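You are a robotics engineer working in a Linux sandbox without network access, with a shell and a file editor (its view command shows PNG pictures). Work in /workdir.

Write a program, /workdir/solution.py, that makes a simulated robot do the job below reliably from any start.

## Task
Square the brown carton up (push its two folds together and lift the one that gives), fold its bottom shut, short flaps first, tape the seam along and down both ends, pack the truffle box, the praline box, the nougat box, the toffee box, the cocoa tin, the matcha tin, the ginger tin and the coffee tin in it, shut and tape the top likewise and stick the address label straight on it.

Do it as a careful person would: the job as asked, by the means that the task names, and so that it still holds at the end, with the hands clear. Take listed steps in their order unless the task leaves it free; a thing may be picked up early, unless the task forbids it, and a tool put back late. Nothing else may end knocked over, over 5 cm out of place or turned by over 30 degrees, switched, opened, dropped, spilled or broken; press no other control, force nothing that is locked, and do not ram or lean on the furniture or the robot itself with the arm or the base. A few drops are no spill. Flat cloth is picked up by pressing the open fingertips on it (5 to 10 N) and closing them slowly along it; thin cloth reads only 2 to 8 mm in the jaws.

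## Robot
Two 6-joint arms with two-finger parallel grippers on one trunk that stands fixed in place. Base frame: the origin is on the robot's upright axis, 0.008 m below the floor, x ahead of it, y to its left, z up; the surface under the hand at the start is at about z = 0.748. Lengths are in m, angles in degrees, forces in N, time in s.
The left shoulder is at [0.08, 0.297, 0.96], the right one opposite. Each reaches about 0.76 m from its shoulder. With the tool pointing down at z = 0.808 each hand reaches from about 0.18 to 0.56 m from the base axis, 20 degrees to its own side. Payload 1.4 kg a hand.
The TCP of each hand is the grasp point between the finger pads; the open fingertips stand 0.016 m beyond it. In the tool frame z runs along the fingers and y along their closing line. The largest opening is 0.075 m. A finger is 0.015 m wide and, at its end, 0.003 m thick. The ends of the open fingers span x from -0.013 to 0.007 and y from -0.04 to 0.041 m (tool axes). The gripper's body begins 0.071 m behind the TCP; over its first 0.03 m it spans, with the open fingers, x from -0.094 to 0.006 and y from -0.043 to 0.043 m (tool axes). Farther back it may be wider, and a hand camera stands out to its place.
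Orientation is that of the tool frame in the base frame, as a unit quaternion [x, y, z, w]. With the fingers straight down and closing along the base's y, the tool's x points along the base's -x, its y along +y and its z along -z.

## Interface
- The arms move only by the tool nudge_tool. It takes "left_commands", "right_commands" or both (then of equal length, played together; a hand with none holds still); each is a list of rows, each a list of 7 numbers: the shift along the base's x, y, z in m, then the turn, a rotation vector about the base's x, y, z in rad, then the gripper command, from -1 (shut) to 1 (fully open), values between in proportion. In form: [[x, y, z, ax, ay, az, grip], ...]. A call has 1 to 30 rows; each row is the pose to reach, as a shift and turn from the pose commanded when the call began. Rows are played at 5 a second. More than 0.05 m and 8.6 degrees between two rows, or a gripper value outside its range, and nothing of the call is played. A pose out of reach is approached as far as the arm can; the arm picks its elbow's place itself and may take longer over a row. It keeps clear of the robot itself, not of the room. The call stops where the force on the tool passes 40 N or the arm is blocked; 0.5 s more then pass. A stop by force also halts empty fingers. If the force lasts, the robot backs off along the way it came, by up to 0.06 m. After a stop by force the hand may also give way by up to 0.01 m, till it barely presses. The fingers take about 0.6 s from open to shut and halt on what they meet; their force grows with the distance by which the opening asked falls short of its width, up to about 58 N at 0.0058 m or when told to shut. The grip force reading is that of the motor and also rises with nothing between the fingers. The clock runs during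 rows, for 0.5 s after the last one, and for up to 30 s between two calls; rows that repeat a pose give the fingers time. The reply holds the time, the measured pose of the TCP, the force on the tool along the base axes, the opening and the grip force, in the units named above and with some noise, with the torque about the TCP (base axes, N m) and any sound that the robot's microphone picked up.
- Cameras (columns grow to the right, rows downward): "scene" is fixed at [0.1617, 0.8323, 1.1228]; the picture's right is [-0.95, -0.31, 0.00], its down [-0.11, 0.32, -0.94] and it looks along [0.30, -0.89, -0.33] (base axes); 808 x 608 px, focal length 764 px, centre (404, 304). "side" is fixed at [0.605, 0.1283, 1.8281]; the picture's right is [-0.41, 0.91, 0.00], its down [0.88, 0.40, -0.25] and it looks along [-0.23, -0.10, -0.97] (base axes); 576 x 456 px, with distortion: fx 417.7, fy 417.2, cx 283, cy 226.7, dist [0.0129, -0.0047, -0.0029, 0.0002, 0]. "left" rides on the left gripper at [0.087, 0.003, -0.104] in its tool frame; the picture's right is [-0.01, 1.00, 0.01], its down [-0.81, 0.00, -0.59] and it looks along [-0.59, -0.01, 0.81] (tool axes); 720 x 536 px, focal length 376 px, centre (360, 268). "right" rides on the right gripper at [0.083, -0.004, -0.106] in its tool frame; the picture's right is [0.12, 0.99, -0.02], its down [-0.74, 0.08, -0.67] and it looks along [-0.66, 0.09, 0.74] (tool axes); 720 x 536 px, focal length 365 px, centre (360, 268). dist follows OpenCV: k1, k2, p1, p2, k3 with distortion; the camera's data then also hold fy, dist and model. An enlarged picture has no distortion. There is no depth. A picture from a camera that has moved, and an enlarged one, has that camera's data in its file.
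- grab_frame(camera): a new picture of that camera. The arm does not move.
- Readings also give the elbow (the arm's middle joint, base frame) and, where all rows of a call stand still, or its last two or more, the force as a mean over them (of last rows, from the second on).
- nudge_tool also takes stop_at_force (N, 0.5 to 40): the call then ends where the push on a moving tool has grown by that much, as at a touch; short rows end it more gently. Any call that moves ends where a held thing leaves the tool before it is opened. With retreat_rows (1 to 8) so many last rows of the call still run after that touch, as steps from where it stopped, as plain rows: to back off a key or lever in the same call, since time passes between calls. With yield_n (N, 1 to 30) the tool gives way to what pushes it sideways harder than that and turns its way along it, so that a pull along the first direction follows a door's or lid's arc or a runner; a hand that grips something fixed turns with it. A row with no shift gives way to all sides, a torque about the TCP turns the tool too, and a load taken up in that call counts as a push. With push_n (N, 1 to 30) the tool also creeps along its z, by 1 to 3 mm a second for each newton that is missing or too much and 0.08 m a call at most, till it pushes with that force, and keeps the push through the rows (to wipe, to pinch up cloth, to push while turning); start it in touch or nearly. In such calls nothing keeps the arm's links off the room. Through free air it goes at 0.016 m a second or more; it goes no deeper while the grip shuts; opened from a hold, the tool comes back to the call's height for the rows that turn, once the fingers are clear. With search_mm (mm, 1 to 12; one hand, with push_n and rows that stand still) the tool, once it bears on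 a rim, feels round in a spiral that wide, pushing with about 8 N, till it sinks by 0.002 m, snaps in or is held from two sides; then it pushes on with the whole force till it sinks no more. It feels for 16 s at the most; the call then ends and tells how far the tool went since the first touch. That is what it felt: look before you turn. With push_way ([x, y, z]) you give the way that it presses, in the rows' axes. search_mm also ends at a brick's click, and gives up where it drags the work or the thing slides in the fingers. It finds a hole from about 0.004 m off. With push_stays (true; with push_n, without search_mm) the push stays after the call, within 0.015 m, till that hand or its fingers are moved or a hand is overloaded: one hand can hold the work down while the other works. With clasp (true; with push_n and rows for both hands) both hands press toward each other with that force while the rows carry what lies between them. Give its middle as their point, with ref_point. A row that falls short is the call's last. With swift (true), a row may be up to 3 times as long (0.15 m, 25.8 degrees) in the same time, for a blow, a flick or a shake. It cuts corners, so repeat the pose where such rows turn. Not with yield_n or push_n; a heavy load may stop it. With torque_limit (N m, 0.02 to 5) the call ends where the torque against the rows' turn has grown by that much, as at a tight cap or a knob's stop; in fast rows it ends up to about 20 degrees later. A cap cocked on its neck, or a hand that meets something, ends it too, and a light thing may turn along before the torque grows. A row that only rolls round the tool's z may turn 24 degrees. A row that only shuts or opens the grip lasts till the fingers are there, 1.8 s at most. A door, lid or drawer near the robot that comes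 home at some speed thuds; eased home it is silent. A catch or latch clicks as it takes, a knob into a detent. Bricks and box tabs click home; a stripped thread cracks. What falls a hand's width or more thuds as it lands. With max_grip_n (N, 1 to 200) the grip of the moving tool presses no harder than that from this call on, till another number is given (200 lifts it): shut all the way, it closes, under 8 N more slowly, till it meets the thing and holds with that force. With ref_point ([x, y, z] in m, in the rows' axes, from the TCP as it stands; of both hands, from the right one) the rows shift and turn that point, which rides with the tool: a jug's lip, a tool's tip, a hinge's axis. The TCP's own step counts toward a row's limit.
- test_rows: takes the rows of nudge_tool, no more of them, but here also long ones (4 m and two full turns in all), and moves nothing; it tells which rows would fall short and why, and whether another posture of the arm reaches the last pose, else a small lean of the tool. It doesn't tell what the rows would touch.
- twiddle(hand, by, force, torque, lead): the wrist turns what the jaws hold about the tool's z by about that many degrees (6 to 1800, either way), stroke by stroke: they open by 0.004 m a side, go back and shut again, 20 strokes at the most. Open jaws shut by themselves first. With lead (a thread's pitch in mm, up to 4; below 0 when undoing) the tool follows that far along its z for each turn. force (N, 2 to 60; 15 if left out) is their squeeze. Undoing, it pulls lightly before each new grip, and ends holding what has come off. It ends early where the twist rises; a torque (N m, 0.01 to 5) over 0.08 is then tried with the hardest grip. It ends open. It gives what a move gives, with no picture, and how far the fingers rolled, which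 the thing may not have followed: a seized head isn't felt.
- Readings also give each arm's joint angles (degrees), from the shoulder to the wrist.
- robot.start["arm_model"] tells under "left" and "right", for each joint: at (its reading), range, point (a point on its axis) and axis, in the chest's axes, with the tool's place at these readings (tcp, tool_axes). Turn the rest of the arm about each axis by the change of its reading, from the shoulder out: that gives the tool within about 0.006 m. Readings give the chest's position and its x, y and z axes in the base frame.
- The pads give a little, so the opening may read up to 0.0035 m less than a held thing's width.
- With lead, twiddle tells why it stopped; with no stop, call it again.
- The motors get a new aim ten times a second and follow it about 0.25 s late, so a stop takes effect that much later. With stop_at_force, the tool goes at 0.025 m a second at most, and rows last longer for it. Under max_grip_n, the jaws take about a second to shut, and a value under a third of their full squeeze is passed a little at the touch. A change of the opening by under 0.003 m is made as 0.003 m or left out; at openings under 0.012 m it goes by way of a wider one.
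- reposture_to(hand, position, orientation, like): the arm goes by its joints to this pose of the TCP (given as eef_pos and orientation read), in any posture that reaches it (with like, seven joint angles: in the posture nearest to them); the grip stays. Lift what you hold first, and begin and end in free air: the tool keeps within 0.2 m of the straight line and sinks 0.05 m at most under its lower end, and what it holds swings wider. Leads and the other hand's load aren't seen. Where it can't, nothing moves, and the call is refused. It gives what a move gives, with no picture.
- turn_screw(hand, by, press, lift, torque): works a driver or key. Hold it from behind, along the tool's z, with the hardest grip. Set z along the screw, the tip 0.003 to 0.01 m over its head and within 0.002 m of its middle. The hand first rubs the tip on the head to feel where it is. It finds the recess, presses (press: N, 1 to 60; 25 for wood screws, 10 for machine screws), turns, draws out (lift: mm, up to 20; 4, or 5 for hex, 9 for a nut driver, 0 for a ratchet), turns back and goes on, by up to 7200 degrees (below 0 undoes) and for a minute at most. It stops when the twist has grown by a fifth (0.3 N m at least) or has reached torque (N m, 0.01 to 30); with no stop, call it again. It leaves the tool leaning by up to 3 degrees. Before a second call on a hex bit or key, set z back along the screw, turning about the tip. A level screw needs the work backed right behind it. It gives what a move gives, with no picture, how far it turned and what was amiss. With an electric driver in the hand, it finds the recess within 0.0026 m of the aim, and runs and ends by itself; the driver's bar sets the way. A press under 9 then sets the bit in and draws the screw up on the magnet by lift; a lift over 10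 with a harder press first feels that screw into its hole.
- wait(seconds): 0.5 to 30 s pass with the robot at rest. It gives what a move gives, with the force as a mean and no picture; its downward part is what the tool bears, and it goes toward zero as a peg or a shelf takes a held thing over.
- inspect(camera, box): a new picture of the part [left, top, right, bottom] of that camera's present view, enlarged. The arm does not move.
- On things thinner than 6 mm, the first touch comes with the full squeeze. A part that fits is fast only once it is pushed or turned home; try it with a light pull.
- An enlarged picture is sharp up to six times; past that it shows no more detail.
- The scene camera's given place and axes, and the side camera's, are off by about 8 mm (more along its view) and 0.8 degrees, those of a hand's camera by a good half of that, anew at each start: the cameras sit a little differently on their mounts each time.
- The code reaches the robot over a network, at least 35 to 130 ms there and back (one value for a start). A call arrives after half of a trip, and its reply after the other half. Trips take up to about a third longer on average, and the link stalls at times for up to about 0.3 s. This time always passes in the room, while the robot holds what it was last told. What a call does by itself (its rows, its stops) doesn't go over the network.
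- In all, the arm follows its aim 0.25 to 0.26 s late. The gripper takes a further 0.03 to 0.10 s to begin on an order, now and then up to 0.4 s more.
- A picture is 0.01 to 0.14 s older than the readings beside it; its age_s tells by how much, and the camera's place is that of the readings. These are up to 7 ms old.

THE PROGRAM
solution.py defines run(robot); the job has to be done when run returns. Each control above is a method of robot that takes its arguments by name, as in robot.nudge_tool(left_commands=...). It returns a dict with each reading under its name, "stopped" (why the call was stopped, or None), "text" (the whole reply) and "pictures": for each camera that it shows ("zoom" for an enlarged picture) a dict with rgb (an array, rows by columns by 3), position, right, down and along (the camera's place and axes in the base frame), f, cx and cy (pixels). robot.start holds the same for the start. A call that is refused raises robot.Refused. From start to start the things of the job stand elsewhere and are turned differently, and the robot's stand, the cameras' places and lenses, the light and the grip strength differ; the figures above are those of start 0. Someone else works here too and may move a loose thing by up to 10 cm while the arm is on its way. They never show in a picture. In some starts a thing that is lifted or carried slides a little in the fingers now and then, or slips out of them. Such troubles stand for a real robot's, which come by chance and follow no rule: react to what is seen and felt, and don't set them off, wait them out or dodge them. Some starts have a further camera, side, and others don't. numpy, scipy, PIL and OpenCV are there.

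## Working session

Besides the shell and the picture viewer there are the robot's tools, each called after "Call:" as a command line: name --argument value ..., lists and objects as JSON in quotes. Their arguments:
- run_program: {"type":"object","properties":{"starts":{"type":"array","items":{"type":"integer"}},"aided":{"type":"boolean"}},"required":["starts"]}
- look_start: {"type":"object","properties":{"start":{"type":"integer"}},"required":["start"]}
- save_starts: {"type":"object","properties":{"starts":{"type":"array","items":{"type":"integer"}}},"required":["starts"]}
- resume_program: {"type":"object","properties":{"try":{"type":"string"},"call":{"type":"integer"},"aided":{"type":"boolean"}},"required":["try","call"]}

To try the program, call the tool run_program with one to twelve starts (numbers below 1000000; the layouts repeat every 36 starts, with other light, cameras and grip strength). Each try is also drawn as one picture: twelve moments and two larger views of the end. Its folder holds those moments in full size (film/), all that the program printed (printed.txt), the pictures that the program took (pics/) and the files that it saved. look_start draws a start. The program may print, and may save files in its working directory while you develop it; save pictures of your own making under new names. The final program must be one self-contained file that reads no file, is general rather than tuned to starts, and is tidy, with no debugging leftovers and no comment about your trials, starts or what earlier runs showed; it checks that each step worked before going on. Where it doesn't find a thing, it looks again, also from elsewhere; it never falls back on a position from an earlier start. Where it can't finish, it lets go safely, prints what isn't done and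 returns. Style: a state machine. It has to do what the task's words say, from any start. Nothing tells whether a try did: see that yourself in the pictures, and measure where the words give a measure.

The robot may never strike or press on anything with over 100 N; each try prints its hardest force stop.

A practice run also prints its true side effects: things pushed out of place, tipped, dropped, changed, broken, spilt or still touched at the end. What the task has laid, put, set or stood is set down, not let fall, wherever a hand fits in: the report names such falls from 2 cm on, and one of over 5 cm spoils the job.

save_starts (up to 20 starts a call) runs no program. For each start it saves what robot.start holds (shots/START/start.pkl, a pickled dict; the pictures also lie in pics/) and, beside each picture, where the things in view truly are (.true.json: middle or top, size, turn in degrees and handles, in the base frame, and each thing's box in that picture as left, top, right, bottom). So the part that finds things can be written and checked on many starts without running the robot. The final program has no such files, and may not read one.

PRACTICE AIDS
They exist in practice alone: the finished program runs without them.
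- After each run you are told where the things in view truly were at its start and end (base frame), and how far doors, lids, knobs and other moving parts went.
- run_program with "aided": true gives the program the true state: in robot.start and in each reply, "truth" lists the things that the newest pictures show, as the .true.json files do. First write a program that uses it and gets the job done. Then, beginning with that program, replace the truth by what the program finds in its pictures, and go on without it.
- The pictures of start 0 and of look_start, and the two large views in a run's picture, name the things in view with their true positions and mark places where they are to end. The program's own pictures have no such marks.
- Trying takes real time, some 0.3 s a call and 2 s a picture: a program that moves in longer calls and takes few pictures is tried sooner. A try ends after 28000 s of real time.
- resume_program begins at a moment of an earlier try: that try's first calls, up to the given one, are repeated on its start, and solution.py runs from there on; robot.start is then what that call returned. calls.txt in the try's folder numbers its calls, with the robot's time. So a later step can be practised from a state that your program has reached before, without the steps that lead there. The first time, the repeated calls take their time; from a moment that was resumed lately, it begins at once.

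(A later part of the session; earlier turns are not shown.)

Call:
run_program --starts '[23,59,635,671,707,743,636,637]' --aided true

```text
start 23: the program ran to its end; ended at 3661 s after 1989 calls; force stops 0; side effects: none; picture: runs/135_start23/film.png
truly, at the start (base frame, m): brown carton middle [0.325, -0.17, 0.741], turned -127.0 degrees; truffle box middle [0.712, 0.026, 0.757], turned 81.0 degrees; brown carton inside top [0.289, -0.143, 0.823], turned -127.0 degrees; praline box middle [0.51, -0.202, 0.757], turned 93.0 degrees; nougat box middle [0.625, 0.035, 0.757], turned 25.0 degrees; toffee box middle [0.46, 0.103, 0.757], turned -140.0 degrees; cocoa tin middle [0.524, 0.174, 0.758], turned -158.0 degrees; matcha tin middle [0.589, -0.178, 0.758], turned -147.0 degrees; ginger tin middle [0.507, -0.068, 0.758], turned 133.0 degrees; coffee tin middle [0.421, 0.164, 0.758], turned -91.0 degrees; address label middle [0.033, -0.586, 0.814], turned -128.0 degrees; brown carton back top flap middle [0.303, -0.352, 0.75], turned to 0.0 degrees (shut 90.0, open 0.0); brown carton back wall middle [0.23, -0.298, 0.75], turned to 178.0 degrees (shut 90.0, open 0.0); brown carton front top flap middle [0.399, -0.224, 0.741], turned to 0.0 degrees (shut 90.0, open 0.0); brown carton left top flap middle [0.416, -0.193, 0.748], turned to 0.0 degrees (shut 90.0, open 0.0); brown carton back bottom flap middle [0.157, -0.244, 0.75], turned to 0.0 degrees (shut 90.0, open 0.0)
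truly, at the end (base frame, m): brown carton middle [0.555, -0.088, 0.792], turned -87.0 degrees; truffle box middle [0.418, -0.117, 0.763], turned -87.0 degrees; brown carton inside top [0.473, -0.092, 0.747], turned -87.0 degrees; praline box middle [0.415, -0.068, 0.764], turned -87.0 degrees; nougat box middle [0.53, -0.113, 0.763], turned -86.0 degrees; toffee box middle [0.527, -0.063, 0.764], turned -176.0 degrees; cocoa tin middle [0.513, -0.09, 0.8], turned 39.0 degrees; matcha tin middle [0.43, -0.101, 0.799], turned 88.0 degrees; ginger tin middle [0.477, -0.116, 0.764], turned 48.0 degrees; coffee tin middle [0.473, -0.066, 0.764], turned -6.0 degrees; address label middle [0.433, -0.094, 0.845], turned 2.0 degrees; brown carton right top flap middle [0.475, -0.17, 0.838], turned to 90.3 degrees (shut 90.0, open 0.0); brown carton back top flap middle [0.432, -0.098, 0.843], turned to 89.8 degrees (shut 90.0, open 0.0); brown carton right wall middle [0.478, -0.211, 0.792], turned to 88.4 degrees (shut 90.0, open 0.0); brown carton left top flap middle [0.47, -0.018, 0.835], turned to 94.5 degrees (shut 90.0, open 0.0); brown carton front top flap middle [0.514, -0.09, 0.843], turned to 89.8 degrees (shut 90.0, open 0.0)
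truly, parts that move: brown carton back top flap turns from 90 (shut) to 0 (open) degrees: 0 at the start, -0.6 to 90.3 on the way, 89.8 at the end; brown carton back wall turns from 90 (shut) to 0 (open) degrees: 178 at the start, 86.3 to 178 on the way, 91.6 at the end; brown carton front top flap turns from 90 (shut) to 0 (open) degrees: 0 at the start, -12.3 to 90.3 on the way, 89.8 at the end; brown carton left top flap turns from 90 (shut) to 0 (open) degrees: 0 at the start, -0.4 to 163.5 on the way, 94.5 at the end; brown carton back bottom flap turns from 90 (shut) to 0 (open) degrees: 0 at the start, -15 to 90.4 on the way, 90 at the end; brown carton left wall turns from 90 (shut) to 0 (open) degrees: 2 at the start, 2 to 130.3 on the way, 88.4 at the end; brown carton left bottom flap turns from 90 (shut) to 0 (open) degrees: 0 at the start, -0.1 to 154.4 on the way, 89.7 at the end; brown carton front bottom flap turns from 90 (shut) to 0 (open) degrees: 0 at the start, 0 to 90.3 on the way, 90 at the end
done 7 {('prepare', 0, 0): 1, ('pack', 3, 5): 1, ('tape', 5, 8): 1, ('return_gun', 7, 8): 7} 1989

start 59: the program ran to its end; ended at 2250 s after 1338 calls; force stops 1, the hardest at 52 N; side effects: none; picture: runs/135_start59/film.png
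truly, at the start (base frame, m): brown carton middle [0.325, -0.17, 0.741], turned -127.0 degrees; truffle box middle [0.712, 0.026, 0.757], turned 81.0 degrees; brown carton inside top [0.289, -0.143, 0.823], turned -127.0 degrees; praline box middle [0.51, -0.202, 0.757], turned 93.0 degrees; nougat box middle [0.625, 0.035, 0.757], turned 25.0 degrees; toffee box middle [0.46, 0.103, 0.757], turned -140.0 degrees; cocoa tin middle [0.524, 0.174, 0.758], turned -158.0 degrees; matcha tin middle [0.589, -0.178, 0.758], turned -147.0 degrees; ginger tin middle [0.507, -0.068, 0.758], turned 133.0 degrees; coffee tin middle [0.421, 0.164, 0.758], turned -91.0 degrees; address label middle [0.033, -0.586, 0.814], turned -128.0 degrees; brown carton front top flap middle [0.399, -0.224, 0.741], turned to 0.0 degrees (shut 90.0, open 0.0); brown carton back top flap middle [0.303, -0.352, 0.75], turned to 0.0 degrees (shut 90.0, open 0.0); brown carton left top flap middle [0.416, -0.193, 0.748], turned to 0.0 degrees (shut 90.0, open 0.0); brown carton back wall middle [0.23, -0.298, 0.75], turned to 178.0 degrees (shut 90.0, open 0.0); brown carton left wall middle [0.346, -0.141, 0.748], turned to 2.0 degrees (shut 90.0, open 0.0)
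truly, at the end (base frame, m): brown carton middle [0.503, -0.158, 0.792], turned 36.0 degrees; truffle box middle [0.538, -0.169, 0.763], turned 126.0 degrees; brown carton inside top [0.552, -0.224, 0.747], turned 36.0 degrees; praline box middle [0.6, -0.259, 0.762], turned -145.0 degrees; nougat box middle [0.488, -0.207, 0.764], turned -129.0 degrees; toffee box middle [0.548, -0.295, 0.764], turned 121.0 degrees; cocoa tin middle [0.572, -0.213, 0.763], turned -121.0 degrees; matcha tin middle [0.572, -0.263, 0.8], turned -24.0 degrees; ginger tin middle [0.524, -0.192, 0.8], turned 48.0 degrees; coffee tin middle [0.518, -0.246, 0.765], turned 124.0 degrees; address label middle [0.033, -0.586, 0.814], turned -128.0 degrees; brown carton left top flap middle [0.492, -0.266, 0.839], turned to 88.8 degrees (shut 90.0, open 0.0); brown carton front top flap middle [0.523, -0.185, 0.867], turned to 53.2 degrees (shut 90.0, open 0.0); brown carton left wall middle [0.461, -0.292, 0.792], turned to 87.6 degrees (shut 90.0, open 0.0); brown carton back top flap middle [0.589, -0.264, 0.872], turned to 42.4 degrees (shut 90.0, open 0.0); brown carton right top flap middle [0.617, -0.178, 0.835], turned to 95.0 degrees (shut 90.0, open 0.0)
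truly, parts that move: brown carton front top flap turns from 90 (shut) to 0 (open) degrees: 0 at the start, -12.5 to 90.3 on the way, 53.2 at the end; brown carton back top flap turns from 90 (shut) to 0 (open) degrees: 0 at the start, 0 to 90.4 on the way, 42.4 at the end; brown carton left top flap turns from 90 (shut) to 0 (open) degrees: 0 at the start, -0.7 to 131.9 on the way, 88.8 at the end; brown carton back wall turns from 90 (shut) to 0 (open) degrees: 178 at the start, 86.2 to 178 on the way, 92.4 at the end; brown carton left wall turns from 90 (shut) to 0 (open) degrees: 2 at the start, 2 to 128.9 on the way, 87.6 at the end; brown carton left bottom flap turns from 90 (shut) to 0 (open) degrees: 0 at the start, 0 to 154.9 on the way, 89.7 at the end; brown carton front bottom flap turns from 90 (shut) to 0 (open) degrees: 0 at the start, -0.2 to 90.3 on the way, 90 at the end; brown carton back bottom flap turns from 90 (shut) to 0 (open) degrees: 0 at the start, -14.8 to 90.4 on the way, 90.2 at the end
done 5 {('gather', 3, 0): 1, ('fold', 4, 8): 3, ('tape', 5, 8): 3, ('take_stock', 5, 8): 1, ('fold', 5, 8): 7} 1338

start 635: the program ran to its end; ended at 3257 s after 1840 calls; force stops 0; side effects: order gun is still touched; picture: runs/135_start635/film.png
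truly, at the start (base frame, m): brown carton middle [0.325, -0.17, 0.741], turned -127.0 degrees; truffle box middle [0.712, 0.026, 0.757], turned 81.0 degrees; brown carton inside top [0.289, -0.143, 0.823], turned -127.0 degrees; praline box middle [0.51, -0.202, 0.757], turned 93.0 degrees; nougat box middle [0.625, 0.035, 0.757], turned 25.0 degrees; toffee box middle [0.46, 0.103, 0.757], turned -140.0 degrees; cocoa tin middle [0.524, 0.174, 0.758], turned -158.0 degrees; matcha tin middle [0.589, -0.178, 0.758], turned -147.0 degrees; ginger tin middle [0.507, -0.068, 0.758], turned 133.0 degrees; coffee tin middle [0.421, 0.164, 0.758], turned -91.0 degrees; address label middle [0.033, -0.586, 0.814], turned -128.0 degrees; brown carton back top flap middle [0.303, -0.352, 0.75], turned to 0.0 degrees (shut 90.0, open 0.0); brown carton back wall middle [0.23, -0.298, 0.75], turned to 178.0 degrees (shut 90.0, open 0.0); brown carton front top flap middle [0.399, -0.224, 0.741], turned to 0.0 degrees (shut 90.0, open 0.0); brown carton left top flap middle [0.416, -0.193, 0.748], turned to 0.0 degrees (shut 90.0, open 0.0); brown carton back bottom flap middle [0.157, -0.244, 0.75], turned to 0.0 degrees (shut 90.0, open 0.0)
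truly, at the end (base frame, m): brown carton middle [0.448, -0.141, 0.792], turned 138.0 degrees; truffle box middle [0.55, -0.048, 0.763], turned 49.0 degrees; brown carton inside top [0.502, -0.08, 0.747], turned 138.0 degrees; praline box middle [0.475, -0.128, 0.761], turned 140.0 degrees; nougat box middle [0.503, -0.011, 0.764], turned 152.0 degrees; toffee box middle [0.438, -0.097, 0.764], turned 50.0 degrees; cocoa tin middle [0.483, -0.115, 0.797], turned -40.0 degrees; matcha tin middle [0.522, -0.038, 0.8], turned 144.0 degrees; ginger tin middle [0.518, -0.085, 0.763], turned -162.0 degrees; coffee tin middle [0.477, -0.057, 0.764], turned 48.0 degrees; address label middle [0.033, -0.586, 0.814], turned -128.0 degrees; red tape gun middle [0.654, -0.232, 0.941], turned -154.0 degrees; brown carton left top flap middle [0.556, -0.13, 0.838], turned to 90.4 degrees (shut 90.0, open 0.0); brown carton left wall middle [0.587, -0.156, 0.792], turned to 87.7 degrees (shut 90.0, open 0.0); brown carton right top flap middle [0.444, -0.026, 0.839], turned to 88.7 degrees (shut 90.0, open 0.0); brown carton front top flap middle [0.468, -0.118, 0.869], turned to 48.4 degrees (shut 90.0, open 0.0)
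truly, parts that move: brown carton back top flap turns from 90 (shut) to 0 (open) degrees: 0 at the start, -19.8 to 88.4 on the way, 47.6 at the end; brown carton back wall turns from 90 (shut) to 0 (open) degrees: 178 at the start, 87.4 to 178 on the way, 92.3 at the end; brown carton front top flap turns from 90 (shut) to 0 (open) degrees: 0 at the start, -1.6 to 87.9 on the way, 48.4 at the end; brown carton left top flap turns from 90 (shut) to 0 (open) degrees: 0 at the start, -1 to 159.6 on the way, 90.4 at the end; brown carton back bottom flap turns from 90 (shut) to 0 (open) degrees: 0 at the start, -14 to 90.3 on the way, 90 at the end; brown carton left wall turns from 90 (shut) to 0 (open) degrees: 2 at the start, 2 to 135 on the way, 87.7 at the end; brown carton left bottom flap turns from 90 (shut) to 0 (open) degrees: 0 at the start, -0.1 to 160 on the way, 89.7 at the end; brown carton front bottom flap turns from 90 (shut) to 0 (open) degrees: 0 at the start, -0.2 to 90.4 on the way, 90 at the end
done 5 {('square', 0, 0): 5, ('stand', 0, 0): 1, ('tape', 2, 0): 4, ('pack', 3, 7): 1, ('fold', 4, 8): 1, ('tape', 5, 8): 7} 1840

start 671: the program ran to its end; ended at 2114 s after 1225 calls; force stops 1, the hardest at 43 N; side effects: none; picture: runs/135_start671/film.png
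truly, at the start (base frame, m): brown carton middle [0.325, -0.17, 0.741], turned -127.0 degrees; truffle box middle [0.712, 0.026, 0.757], turned 81.0 degrees; brown carton inside top [0.289, -0.143, 0.823], turned -127.0 degrees; praline box middle [0.51, -0.202, 0.757], turned 93.0 degrees; nougat box middle [0.625, 0.035, 0.757], turned 25.0 degrees; toffee box middle [0.46, 0.103, 0.757], turned -140.0 degrees; cocoa tin middle [0.524, 0.174, 0.758], turned -158.0 degrees; matcha tin middle [0.589, -0.178, 0.758], turned -147.0 degrees; ginger tin middle [0.507, -0.068, 0.758], turned 133.0 degrees; coffee tin middle [0.421, 0.164, 0.758], turned -91.0 degrees; address label middle [0.033, -0.586, 0.814], turned -128.0 degrees; brown carton front top flap middle [0.399, -0.224, 0.741], turned to 0.0 degrees (shut 90.0, open 0.0); brown carton back top flap middle [0.303, -0.352, 0.75], turned to 0.0 degrees (shut 90.0, open 0.0); brown carton left top flap middle [0.416, -0.193, 0.748], turned to 0.0 degrees (shut 90.0, open 0.0); brown carton back wall middle [0.23, -0.298, 0.75], turned to 178.0 degrees (shut 90.0, open 0.0); brown carton left wall middle [0.346, -0.141, 0.748], turned to 2.0 degrees (shut 90.0, open 0.0)
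truly, at the end (base frame, m): brown carton middle [0.49, -0.097, 0.792], turned -95.0 degrees; truffle box middle [0.362, -0.112, 0.763], turned -93.0 degrees; brown carton inside top [0.409, -0.09, 0.747], turned -95.0 degrees; praline box middle [0.463, -0.118, 0.763], turned -4.0 degrees; nougat box middle [0.363, -0.063, 0.763], turned 177.0 degrees; toffee box middle [0.467, -0.068, 0.763], turned 176.0 degrees; cocoa tin middle [0.455, -0.092, 0.8], turned 33.0 degrees; matcha tin middle [0.37, -0.092, 0.799], turned -106.0 degrees; ginger tin middle [0.42, -0.069, 0.764], turned -147.0 degrees; coffee tin middle [0.412, -0.117, 0.763], turned 176.0 degrees; address label middle [0.364, -0.088, 0.844], turned -5.0 degrees; red tape gun middle [0.12, -0.468, 0.768], turned -24.0 degrees; carton leaflet middle [0.571, -0.47, 0.872], turned -128.0 degrees; brown carton right wall middle [0.399, -0.21, 0.792], turned to 87.6 degrees (shut 90.0, open 0.0); brown carton right top flap middle [0.4, -0.17, 0.835], turned to 95.0 degrees (shut 90.0, open 0.0); label feeder middle [0.058, -0.606, 0.777], turned -128.0 degrees
truly, parts that move: brown carton front top flap turns from 90 (shut) to 0 (open) degrees: 0 at the start, -13.2 to 90.4 on the way, 90.3 at the end; brown carton back top flap turns from 90 (shut) to 0 (open) degrees: 0 at the start, -0.4 to 90.4 on the way, 90.3 at the end; brown carton left top flap turns from 90 (shut) to 0 (open) degrees: 0 at the start, -0.4 to 166.1 on the way, 94.9 at the end; brown carton back wall turns from 90 (shut) to 0 (open) degrees: 178 at the start, 86 to 178 on the way, 92.4 at the end; brown carton left wall turns from 90 (shut) to 0 (open) degrees: 2 at the start, 2 to 127 on the way, 87.6 at the end; brown carton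 left bottom flap turns from 90 (shut) to 0 (open) degrees: 0 at the start, 0 to 153.4 on the way, 89.7 at the end; brown carton front bottom flap turns from 90 (shut) to 0 (open) degrees: 0 at the start, -0.4 to 90.3 on the way, 90 at the end; brown carton back bottom flap turns from 90 (shut) to 0 (open) degrees: 0 at the start, -13.9 to 90.3 on the way, 90 at the end
done 7 {} 1225

start 707: the program ran to its end; ended at 2643 s after 1502 calls; force stops 0; side effects: none; picture: runs/135_start707/film.png
truly, at the start (base frame, m): brown carton middle [0.325, -0.17, 0.741], turned -127.0 degrees; truffle box middle [0.712, 0.026, 0.757], turned 81.0 degrees; brown carton inside top [0.289, -0.143, 0.823], turned -127.0 degrees; praline box middle [0.51, -0.202, 0.757], turned 93.0 degrees; nougat box middle [0.625, 0.035, 0.757], turned 25.0 degrees; toffee box middle [0.46, 0.103, 0.757], turned -140.0 degrees; cocoa tin middle [0.524, 0.174, 0.758], turned -158.0 degrees; matcha tin middle [0.589, -0.178, 0.758], turned -147.0 degrees; ginger tin middle [0.507, -0.068, 0.758], turned 133.0 degrees; coffee tin middle [0.421, 0.164, 0.758], turned -91.0 degrees; address label middle [0.033, -0.586, 0.814], turned -128.0 degrees; brown carton front top flap middle [0.399, -0.224, 0.741], turned to 0.0 degrees (shut 90.0, open 0.0); brown carton back top flap middle [0.303, -0.352, 0.75], turned to 0.0 degrees (shut 90.0, open 0.0); brown carton left top flap middle [0.416, -0.193, 0.748], turned to 0.0 degrees (shut 90.0, open 0.0); brown carton back wall middle [0.23, -0.298, 0.75], turned to 178.0 degrees (shut 90.0, open 0.0); brown carton left wall middle [0.346, -0.141, 0.748], turned to 2.0 degrees (shut 90.0, open 0.0)
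truly, at the end (base frame, m): brown carton middle [0.325, -0.048, 0.792], turned 92.0 degrees; truffle box middle [0.349, -0.018, 0.763], turned -177.0 degrees; brown carton inside top [0.407, -0.044, 0.747], turned 92.0 degrees; praline box middle [0.464, -0.062, 0.763], turned 4.0 degrees; nougat box middle [0.351, -0.067, 0.763], turned 3.0 degrees; toffee box middle [0.461, -0.011, 0.763], turned -175.0 degrees; cocoa tin middle [0.408, -0.065, 0.764], turned 119.0 degrees; matcha tin middle [0.364, -0.044, 0.799], turned -70.0 degrees; ginger tin middle [0.447, -0.044, 0.799], turned 27.0 degrees; coffee tin middle [0.405, -0.013, 0.764], turned 52.0 degrees; address label middle [0.361, -0.041, 0.844], turned 2.0 degrees; red tape gun middle [0.119, -0.466, 0.768], turned -23.0 degrees; carton leaflet middle [0.571, -0.47, 0.872], turned -128.0 degrees; brown carton left wall middle [0.412, -0.158, 0.792], turned to 87.7 degrees (shut 90.0, open 0.0); brown carton left top flap middle [0.409, -0.118, 0.833], turned to 97.5 degrees (shut 90.0, open 0.0); label feeder middle [0.058, -0.606, 0.777], turned -128.0 degrees
truly, parts that move: brown carton front top flap turns from 90 (shut) to 0 (open) degrees: 0 at the start, -1.1 to 90.5 on the way, 90.4 at the end; brown carton back top flap turns from 90 (shut) to 0 (open) degrees: 0 at the start, -13.5 to 90.4 on the way, 90.3 at the end; brown carton left top flap turns from 90 (shut) to 0 (open) degrees: 0 at the start, -0.9 to 166.2 on the way, 97.5 at the end; brown carton back wall turns from 90 (shut) to 0 (open) degrees: 178 at the start, 86.6 to 178 on the way, 92.4 at the end; brown carton left wall turns from 90 (shut) to 0 (open) degrees: 2 at the start, 2 to 134.9 on the way, 87.7 at the end; brown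 carton left bottom flap turns from 90 (shut) to 0 (open) degrees: 0 at the start, -0.4 to 162.2 on the way, 89.7 at the end; brown carton front bottom flap turns from 90 (shut) to 0 (open) degrees: 0 at the start, -2.9 to 90.3 on the way, 90 at the end; brown carton back bottom flap turns from 90 (shut) to 0 (open) degrees: 0 at the start, -15.4 to 90.3 on the way, 90 at the end
done 7 {('prepare', 0, 0): 1, ('tape', 2, 0): 1, ('pack', 3, 2): 1, ('pack', 3, 3): 1, ('pack', 3, 6): 1, ('tape', 5, 8): 1} 1502

start 743: the program ran to its end; ended at 2938 s after 1562 calls; force stops 1, the hardest at 40 N; side effects: none; picture: runs/135_start743/film.png
truly, at the start (base frame, m): brown carton middle [0.325, -0.17, 0.741], turned -127.0 degrees; truffle box middle [0.712, 0.026, 0.757], turned 81.0 degrees; brown carton inside top [0.289, -0.143, 0.823], turned -127.0 degrees; praline box middle [0.51, -0.202, 0.757], turned 93.0 degrees; nougat box middle [0.625, 0.035, 0.757], turned 25.0 degrees; toffee box middle [0.46, 0.103, 0.757], turned -140.0 degrees; cocoa tin middle [0.524, 0.174, 0.758], turned -158.0 degrees; matcha tin middle [0.589, -0.178, 0.758], turned -147.0 degrees; ginger tin middle [0.507, -0.068, 0.758], turned 133.0 degrees; coffee tin middle [0.421, 0.164, 0.758], turned -91.0 degrees; address label middle [0.033, -0.586, 0.814], turned -128.0 degrees; brown carton front top flap middle [0.399, -0.224, 0.741], turned to 0.0 degrees (shut 90.0, open 0.0); brown carton back top flap middle [0.303, -0.352, 0.75], turned to 0.0 degrees (shut 90.0, open 0.0); brown carton left top flap middle [0.416, -0.193, 0.748], turned to 0.0 degrees (shut 90.0, open 0.0); brown carton back wall middle [0.23, -0.298, 0.75], turned to 178.0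 degrees (shut 90.0, open 0.0); brown carton left wall middle [0.346, -0.141, 0.748], turned to 2.0 degrees (shut 90.0, open 0.0)
truly, at the end (base frame, m): brown carton middle [0.562, -0.018, 0.792], turned -42.0 degrees; truffle box middle [0.564, -0.054, 0.763], turned -42.0 degrees; brown carton inside top [0.507, -0.079, 0.747], turned -42.0 degrees; praline box middle [0.487, -0.138, 0.763], turned 138.0 degrees; nougat box middle [0.45, -0.104, 0.764], turned 138.0 degrees; toffee box middle [0.527, -0.021, 0.763], turned -42.0 degrees; cocoa tin middle [0.491, -0.062, 0.764], turned -17.0 degrees; matcha tin middle [0.486, -0.116, 0.799], turned -19.0 degrees; ginger tin middle [0.527, -0.096, 0.763], turned 91.0 degrees; coffee tin middle [0.541, -0.051, 0.799], turned -142.0 degrees; address label middle [0.033, -0.586, 0.814], turned -128.0 degrees; brown carton left top flap middle [0.454, -0.028, 0.834], turned to 96.2 degrees (shut 90.0, open 0.0); brown carton front top flap middle [0.542, -0.04, 0.871], turned to 45.9 degrees (shut 90.0, open 0.0); brown carton left wall middle [0.422, -0.002, 0.792], turned to 87.7 degrees (shut 90.0, open 0.0); brown carton back top flap middle [0.475, -0.123, 0.872], turned to 43.5 degrees (shut 90.0, open 0.0); brown carton back wall middle [0.457, -0.143, 0.792], turned to 92.3 degrees (shut 90.0, open 0.0)
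truly, parts that move: brown carton front top flap turns from 90 (shut) to 0 (open) degrees: 0 at the start, -12.2 to 90.4 on the way, 45.9 at the end; brown carton back top flap turns from 90 (shut) to 0 (open) degrees: 0 at the start, -1.4 to 86.5 on the way, 43.5 at the end; brown carton left top flap turns from 90 (shut) to 0 (open) degrees: 0 at the start, -1.7 to 167.7 on the way, 96.2 at the end; brown carton back wall turns from 90 (shut) to 0 (open) degrees: 178 at the start, 86.4 to 178 on the way, 92.3 at the end; brown carton left wall turns from 90 (shut) to 0 (open) degrees: 2 at the start, 2 to 127 on the way, 87.7 at the end; brown carton left bottom flap turns from 90 (shut) to 0 (open) degrees: 0 at the start, 0 to 156.3 on the way, 89.7 at the end; brown carton front bottom flap turns from 90 (shut) to 0 (open) degrees: 0 at the start, -1 to 90.3 on the way, 90 at the end; brown carton right top flap turns from 90 (shut) to 0 (open) degrees: -0 at the start, -2.7 to 170.6 on the way, 97.1 at the end
done 5 {('survey', 0, 0): 1, ('pack', 3, 3): 1, ('tape', 5, 8): 3, ('fold', 5, 8): 1, ('take_stock', 5, 8): 7} 1562

start 636: the program ran to its end; ended at 724 s after 368 calls; force stops 0; side effects: none; picture: runs/135_start636/film.png
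truly, at the start (base frame, m): brown carton middle [0.421, -0.076, 0.732], turned -75.0 degrees; truffle box middle [0.463, 0.389, 0.749], turned -94.0 degrees; brown carton inside top [0.378, -0.087, 0.814], turned -75.0 degrees; praline box middle [0.681, -0.093, 0.749], turned 97.0 degrees; nougat box middle [0.47, 0.148, 0.749], turned 78.0 degrees; toffee box middle [0.592, 0.35, 0.749], turned -115.0 degrees; cocoa tin middle [0.679, 0.21, 0.749], turned 123.0 degrees; matcha tin middle [0.431, 0.28, 0.749], turned 174.0 degrees; ginger tin middle [0.595, 0.132, 0.749], turned 145.0 degrees; coffee tin middle [0.401, 0.159, 0.749], turned 60.0 degrees; address label middle [0.43, -0.578, 0.806], turned -118.0 degrees; brown carton front bottom flap middle [0.333, -0.099, 0.732], turned to 0.0 degrees (shut 90.0, open 0.0); brown carton back bottom flap middle [0.374, -0.254, 0.742], turned to 0.0 degrees (shut 90.0, open 0.0); brown carton left bottom flap middle [0.328, -0.064, 0.739], turned to 0.0 degrees (shut 90.0, open 0.0); brown carton back wall middle [0.463, -0.23, 0.742], turned to 178.0 degrees (shut 90.0, open 0.0); brown carton left wall middle [0.412, -0.042, 0.739], turned to 2.0 degrees (shut 90.0, open 0.0)
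truly, at the end (base frame, m): brown carton middle [0.328, -0.117, 0.732], turned -55.0 degrees; truffle box middle [0.463, 0.389, 0.749], turned -94.0 degrees; brown carton inside top [0.291, -0.143, 0.814], turned -55.0 degrees; praline box middle [0.344, 0.245, 0.749], turned 154.0 degrees; nougat box middle [0.369, 0.347, 0.749], turned 8.0 degrees; toffee box middle [0.592, 0.35, 0.749], turned -115.0 degrees; cocoa tin middle [0.679, 0.21, 0.749], turned 123.0 degrees; matcha tin middle [0.431, 0.28, 0.749], turned 174.0 degrees; ginger tin middle [0.495, 0.304, 0.749], turned 142.0 degrees; coffee tin middle [0.365, 0.438, 0.749], turned 82.0 degrees; address label middle [0.43, -0.578, 0.806], turned -118.0 degrees; brown carton back bottom flap middle [0.315, -0.257, 0.856], turned to 0.4 degrees (shut 90.0, open 0.0); brown carton back wall middle [0.389, -0.204, 0.856], turned to 131.5 degrees (shut 90.0, open 0.0); brown carton right bottom flap middle [0.354, -0.306, 0.793], turned to 1.0 degrees (shut 90.0, open 0.0); brown carton left bottom flap middle [0.22, -0.116, 0.796], turned to 0.0 degrees (shut 90.0, open 0.0); brown carton left top flap middle [0.362, -0.015, 0.796], turned to -0.8 degrees (shut 90.0, open 0.0)
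truly, parts that move: brown carton front bottom flap turns from 90 (shut) to 0 (open) degrees: 0 at the start, 0 to 0 on the way, 0 at the end; brown carton back bottom flap turns from 90 (shut) to 0 (open) degrees: 0 at the start, -7.9 to 6.7 on the way, 0.4 at the end; brown carton left bottom flap turns from 90 (shut) to 0 (open) degrees: 0 at the start, 0 to 0 on the way, 0 at the end; brown carton back wall turns from 90 (shut) to 0 (open) degrees: 178 at the start, 119.1 to 178 on the way, 131.5 at the end; brown carton left wall turns from 90 (shut) to 0 (open) degrees: 2 at the start, 2 to 125 on the way, 48.5 at the end; brown carton right bottom flap turns from 90 (shut) to 0 (open) degrees: -0 at the start, -5.2 to 1 on the way, 1 at the end; brown carton back top flap turns from 90 (shut) to 0 (open) degrees: 0 at the start, 0 to 0 on the way, 0 at the end; brown carton right top flap turns from 90 (shut) to 0 (open) degrees: -0 at the start, -0 to 0.1 on the way, 0.1 at the end
done 0 {('square', 0, 0): 3, ('stand', 0, 0): 7} 368

start 637: the program ran to its end; ended at 1681 s after 1007 calls; force stops 0; side effects: none; picture: runs/135_start637/film.png
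truly, at the start (base frame, m): brown carton middle [0.527, 0.136, 0.747], turned -109.0 degrees; truffle box middle [0.686, 0.039, 0.763], turned 100.0 degrees; brown carton inside top [0.485, 0.151, 0.829], turned -109.0 degrees; praline box middle [0.639, 0.302, 0.763], turned 132.0 degrees; nougat box middle [0.361, 0.156, 0.763], turned 175.0 degrees; toffee box middle [0.732, 0.2, 0.763], turned 33.0 degrees; cocoa tin middle [0.543, 0.365, 0.764], turned -73.0 degrees; matcha tin middle [0.655, 0.394, 0.764], turned -110.0 degrees; ginger tin middle [0.464, 0.41, 0.764], turned 73.0 degrees; coffee tin middle [0.399, 0.478, 0.764], turned -46.0 degrees; address label middle [0.546, -0.455, 0.821], turned -90.0 degrees; brown carton back bottom flap middle [0.389, 0.015, 0.757], turned to 0.0 degrees (shut 90.0, open 0.0); brown carton right bottom flap middle [0.381, -0.02, 0.75], turned to -0.0 degrees (shut 90.0, open 0.0); brown carton back wall middle [0.475, -0.015, 0.757], turned to 178.0 degrees (shut 90.0, open 0.0); brown carton front bottom flap middle [0.441, 0.166, 0.747], turned to 0.0 degrees (shut 90.0, open 0.0); brown carton left bottom flap middle [0.456, 0.198, 0.754], turned to 0.0 degrees (shut 90.0, open 0.0)
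truly, at the end (base frame, m): brown carton middle [0.523, -0.073, 0.798], turned -42.0 degrees; truffle box middle [0.486, -0.074, 0.77], turned -131.0 degrees; brown carton inside top [0.468, -0.134, 0.753], turned -42.0 degrees; praline box middle [0.411, -0.159, 0.77], turned -132.0 degrees; nougat box middle [0.523, -0.108, 0.769], turned 139.0 degrees; toffee box middle [0.448, -0.192, 0.769], turned -42.0 degrees; cocoa tin middle [0.445, -0.169, 0.806], turned -51.0 degrees; matcha tin middle [0.494, -0.103, 0.806], turned 122.0 degrees; ginger tin middle [0.488, -0.148, 0.77], turned 31.0 degrees; coffee tin middle [0.449, -0.118, 0.77], turned 87.0 degrees; address label middle [0.441, -0.172, 0.851], turned 48.0 degrees; brown carton back wall middle [0.418, -0.198, 0.798], turned to 92.4 degrees (shut 90.0, open 0.0); brown carton back top flap middle [0.445, -0.168, 0.848], turned to 90.4 degrees (shut 90.0, open 0.0); label feeder middle [0.579, -0.454, 0.783], turned -90.0 degrees; brown carton right top flap middle [0.526, -0.188, 0.839], turned to 98.0 degrees (shut 90.0, open 0.0); brown carton back bottom flap middle [0.445, -0.168, 0.747], turned to 90.0 degrees (shut 90.0, open 0.0)
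truly, parts that move: brown carton back bottom flap turns from 90 (shut) to 0 (open) degrees: 0 at the start, -13 to 90.4 on the way, 90 at the end; brown carton right bottom flap turns from 90 (shut) to 0 (open) degrees: -0 at the start, -0.4 to 163.4 on the way, 89.7 at the end; brown carton back wall turns from 90 (shut) to 0 (open) degrees: 178 at the start, 45 to 178 on the way, 92.4 at the end; brown carton front bottom flap turns from 90 (shut) to 0 (open) degrees: 0 at the start, -0.9 to 90.4 on the way, 90 at the end; brown carton left bottom flap turns from 90 (shut) to 0 (open) degrees: 0 at the start, 0 to 158.1 on the way, 89.7 at the end; brown carton back top flap turns from 90 (shut) to 0 (open) degrees: 0 at the start, 0 to 90.5 on the way, 90.4 at the end; brown carton right wall turns from 90 (shut) to 0 (open) degrees: 2 at the start, 2 to 135 on the way, 87.6 at the end; brown carton right top flap turns from 90 (shut) to 0 (open) degrees: -0 at the start, -1.4 to 166.6 on the way, 98 at the end
done 7 {('pack', 3, 0): 1} 1007
```

```bash
cd /workdir; ls; wc -l src/*; ls runs | tail -12
```

```text
__pycache__
dev
pics
runs
shots
solution.py
src
start0
   315 src/1_core.py
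   289 src/2_rig.py
   311 src/3_see.py
   194 src/4_things.py
    89 src/5_carton.py
   379 src/6_plans.py
   290 src/7_cell.py
   431 src/8_moving.py
   530 src/90_work.py
   326 src/91_job.py
     6 src/mk.sh
  3160 total
134_start631
134_start632
134_start633
134_start634
135_start23
135_start59
135_start635
135_start636
135_start637
135_start671
135_start707
135_start743
```

```bash
cd /workdir; cat runs/135_start636/log.txt | cut -c1-220 | head -150; cat runs/135_start636/printed.txt | tail -20
```

```text
gauge (-0,-5,7) -0.7
  #44 truffle box off (-0,-11) -3
  #44 toffee box off (-3,-9) 3
= survey -> prepare #44 50s cpu22
  places ['(423,-130)-46', '(385,-25)-120', '(475,-130)-44']
  #47 coffee tin off (4,-2) 0
  #62 praline box off (4,3) 0
= prepare -> prepare #91 162s cpu30
  places ['(423,-130)-46', '(400,-10)-120', '(475,-130)-44']
  #94 nougat box off (-1,-10) -0
= prepare -> prepare #106 192s cpu33
  places ['(423,-130)-46', '(415,50)-120', '(475,-130)-44']
  #111 ginger tin off (-4,-3) 0
= prepare -> prepare #123 220s cpu36
  places ['(423,-130)-46', '(415,50)-120', '(475,-130)-44']
= prepare -> square #123 220s cpu39
  #127 see 1.28 (442,-155,8) y-76 LY c3 f2/-1/2/-2 | T(442,-158,6) y-76 t0 c2 f-0/0/0/0?
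= square -> square #144 266s cpu40
  #148 see 1.20 (426,-100,73) y-75 LY c60 f-0/1/1/-2 | T(425,-102,72) y-75 t0 c60 f0/0/0/0
= square -> stand #148 271s cpu41
  #164 see 1.21 (386,-194,47) y-56 LY c33 f-0/0/1/1 | T(384,-196,47) y-56 t0 c60 f1/0/0/0?
= stand -> stand #164 300s cpu47
= stand -> square #164 300s cpu47
  #168 see 1.14 (386,-194,47) y-56 LY c33 f-0/0/1/1 | T(384,-196,47) y-56 t0 c60 f1/0/0/0?
square: the folds did not give
= square -> draw_back #179 326s cpu48
= draw_back -> take_stock #182 335s cpu48
  #186 see 1.14 (377,-183,53) y-56 LY c38 f-0/-0/1/1 | T(376,-186,52) y-56 t0 c38 f1/0/0/0?
  #196 MOVED praline box by (-2,-11,0)
  #196 praline box off (-1,-9) -1
  #196 MOVED nougat box by (-10,-0,0)
  #196 nougat box off (-4,-8) -0
= take_stock -> square #196 364s cpu50
  #200 see 1.16 (375,-183,53) y-56 LY c38 f0/-1/2/1 | T(376,-186,52) y-56 t0 c38 f1/0/0/0?
square: the folds did not give
= square -> draw_back #212 388s cpu51
= draw_back -> take_stock #215 396s cpu51
  #219 see 1.16 (366,-172,58) y-55 LY c42 f1/-1/2/1 | T(367,-174,57) y-56 t0 c42 f1/0/0/0
= take_stock -> square #229 423s cpu52
  #233 see 1.15 (368,-171,57) y-55 LY c42 f1/-1/1/1 | T(367,-174,57) y-56 t0 c42 f1/0/0/0?
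square: the folds did not give
= square -> draw_back #245 447s cpu53
= draw_back -> take_stock #248 456s cpu53
  #252 see 1.13 (359,-163,63) y-55 LY c48 f1/-0/1/1 | T(358,-164,63) y-56 t0 c48 f1/0/0/0
  #262 MOVED coffee tin by (-11,2,0)
  #262 coffee tin off (-4,-7) 0
= take_stock -> square #262 483s cpu55
  #266 see 1.14 (359,-162,63) y-55 LY c48 f0/-0/1/1 | T(358,-164,63) y-56 t0 c48 f1/0/0/0
= square -> stand #266 490s cpu55
stand: there is no room to slide the carton to
= stand -> draw_back #266 490s cpu60
= draw_back -> take_stock #269 502s cpu60
  #273 see 1.13 (359,-164,63) y-55 LY c48 f0/0/1/0 | T(358,-164,63) y-56 t0 c48 f1/0/0/0?
= take_stock -> stand #283 526s cpu61
stand: there is no room to slide the carton to
= stand -> draw_back #283 526s cpu66
= draw_back -> take_stock #286 538s cpu66
  #290 see 1.16 (359,-162,63) y-55 LY c48 f0/-0/1/0 | T(358,-164,63) y-56 t0 c48 f1/0/0/0?
= take_stock -> stand #300 565s cpu68
stand: there is no room to slide the carton to
= stand -> draw_back #300 565s cpu72
= draw_back -> take_stock #303 577s cpu72
  #307 see 1.14 (361,-163,63) y-56 LY c48 f0/-0/0/0 | T(358,-164,63) y-56 t0 c48 f1/0/0/0?
= take_stock -> stand #317 605s cpu74
stand: there is no room to slide the carton to
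= stand -> draw_back #317 605s cpu79
= draw_back -> take_stock #320 617s cpu79
  #324 see 1.14 (359,-161,64) y-55 LY c48 f0/-0/1/0 | T(358,-164,63) y-56 t0 c48 f1/0/0/0?
= take_stock -> stand #334 645s cpu80
stand: there is no room to slide the carton to
= stand -> draw_back #334 645s cpu85
= draw_back -> take_stock #337 657s cpu85
  #341 see 1.15 (360,-163,63) y-55 LY c48 f0/-0/1/0 | T(358,-164,63) y-56 t0 c48 f1/0/0/0?
= take_stock -> stand #351 684s cpu86
stand: there is no room to slide the carton to
= stand -> draw_back #351 684s cpu91
= draw_back -> take_stock #354 696s cpu91
  #358 see 1.15 (359,-161,63) y-55 LY c48 f0/-0/1/0 | T(358,-164,63) y-56 t0 c48 f1/0/0/0?
= take_stock -> stand #368 724s cpu93
stand: there is no room to slide the carton to
= stand -> draw_back #368 724s cpu97
Not done: squaring the carton, folding its bottom, taping its bottom, packing the goods, folding its top, taping its top, sticking the label on, putting the tape gun back.
done 0 {('square', 0, 0): 3, ('stand', 0, 0): 7} 368
```

```bash
cd /workdir; for d in runs/133_* runs/134_* runs/135_*; do f=$(ls -tr $d/pics | head -1); l=$(ls -t $d/pics | head -1); echo $d $(stat -c %w $d | cut -c12-19) $(stat -c %y $d/pics/$f | cut -c12-19) $(stat -c %y $d/pics/$l | cut -c12-19) $(stat -c %y $d/printed.txt | cut -c12-19) $(wc -l < $d/calls.txt); done; ls -la --time-style=full-iso solution.py /tmp/solution_133.py; diff -r /tmp/src_133 src | wc -l
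```

```text
runs/133_start612 10:27:03 00:00:00 00:00:00 11:03:23 989
runs/133_start613 10:26:21 00:00:00 00:00:00 10:58:52 954
runs/133_start614 10:26:41 00:00:00 00:00:00 11:02:01 986
runs/133_start615 10:26:39 00:00:00 00:00:00 11:06:43 1136
runs/133_start616 10:27:02 00:00:00 00:00:00 11:05:11 1073
runs/133_start617 10:26:40 00:00:00 00:00:00 11:02:01 997
runs/133_start618 10:27:01 00:00:00 00:00:00 11:01:35 997
runs/133_start619 10:26:21 00:00:00 00:00:00 11:01:37 1065
runs/133_start620 10:26:41 00:00:00 00:00:00 10:59:28 943
runs/133_start621 10:26:21 00:00:00 00:00:00 11:12:21 1287
runs/133_start622 10:27:00 00:00:00 00:00:00 11:02:24 1031
runs/133_start635 10:26:21 00:00:00 00:00:00 10:54:30 771
runs/134_start623 11:33:18 00:00:00 00:00:00 12:09:19 978
runs/134_start624 11:32:56 00:00:00 00:00:00 12:13:05 1052
runs/134_start625 11:33:19 00:00:00 00:00:00 12:25:14 1366
runs/134_start626 11:32:35 00:00:00 00:00:00 12:14:47 1202
runs/134_start627 11:33:20 00:00:00 00:00:00 12:16:02 1169
runs/134_start628 11:32:56 00:00:00 00:00:00 12:10:09 992
runs/134_start629 11:32:54 00:00:00 00:00:00 12:10:19 993
runs/134_start630 11:33:20 00:00:00 00:00:00 12:08:20 932
runs/134_start631 11:32:35 00:00:00 00:00:00 12:13:06 1084
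runs/134_start632 11:32:55 00:00:00 00:00:00 12:11:29 1023
runs/134_start633 11:32:34 00:00:00 00:00:00 12:18:33 1229
runs/134_start634 11:32:35 00:00:00 00:00:00 12:08:04 980
runs/135_start23 14:19:43 00:00:00 00:00:00 15:41:35 1989
runs/135_start59 14:19:44 00:00:00 00:00:00 15:07:35 1338
runs/135_start635 14:20:05 00:00:00 00:00:00 15:26:21 1840
runs/135_start636 14:19:44 00:00:00 00:00:00 14:33:13 368
runs/135_start637 14:20:02 00:00:00 00:00:00 14:56:02 1007
runs/135_start671 14:20:05 00:00:00 00:00:00 15:06:23 1225
runs/135_start707 14:19:44 00:00:00 00:00:00 15:12:20 1502
runs/135_start743 14:20:04 00:00:00 00:00:00 15:17:24 1562
-rw-r--r-- 1 agent agent 162981 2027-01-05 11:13:25.938485932 +0000 /tmp/solution_133.py
-rw-r--r-- 1 agent agent 175448 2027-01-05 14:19:02.263808017 +0000 solution.py
206
```

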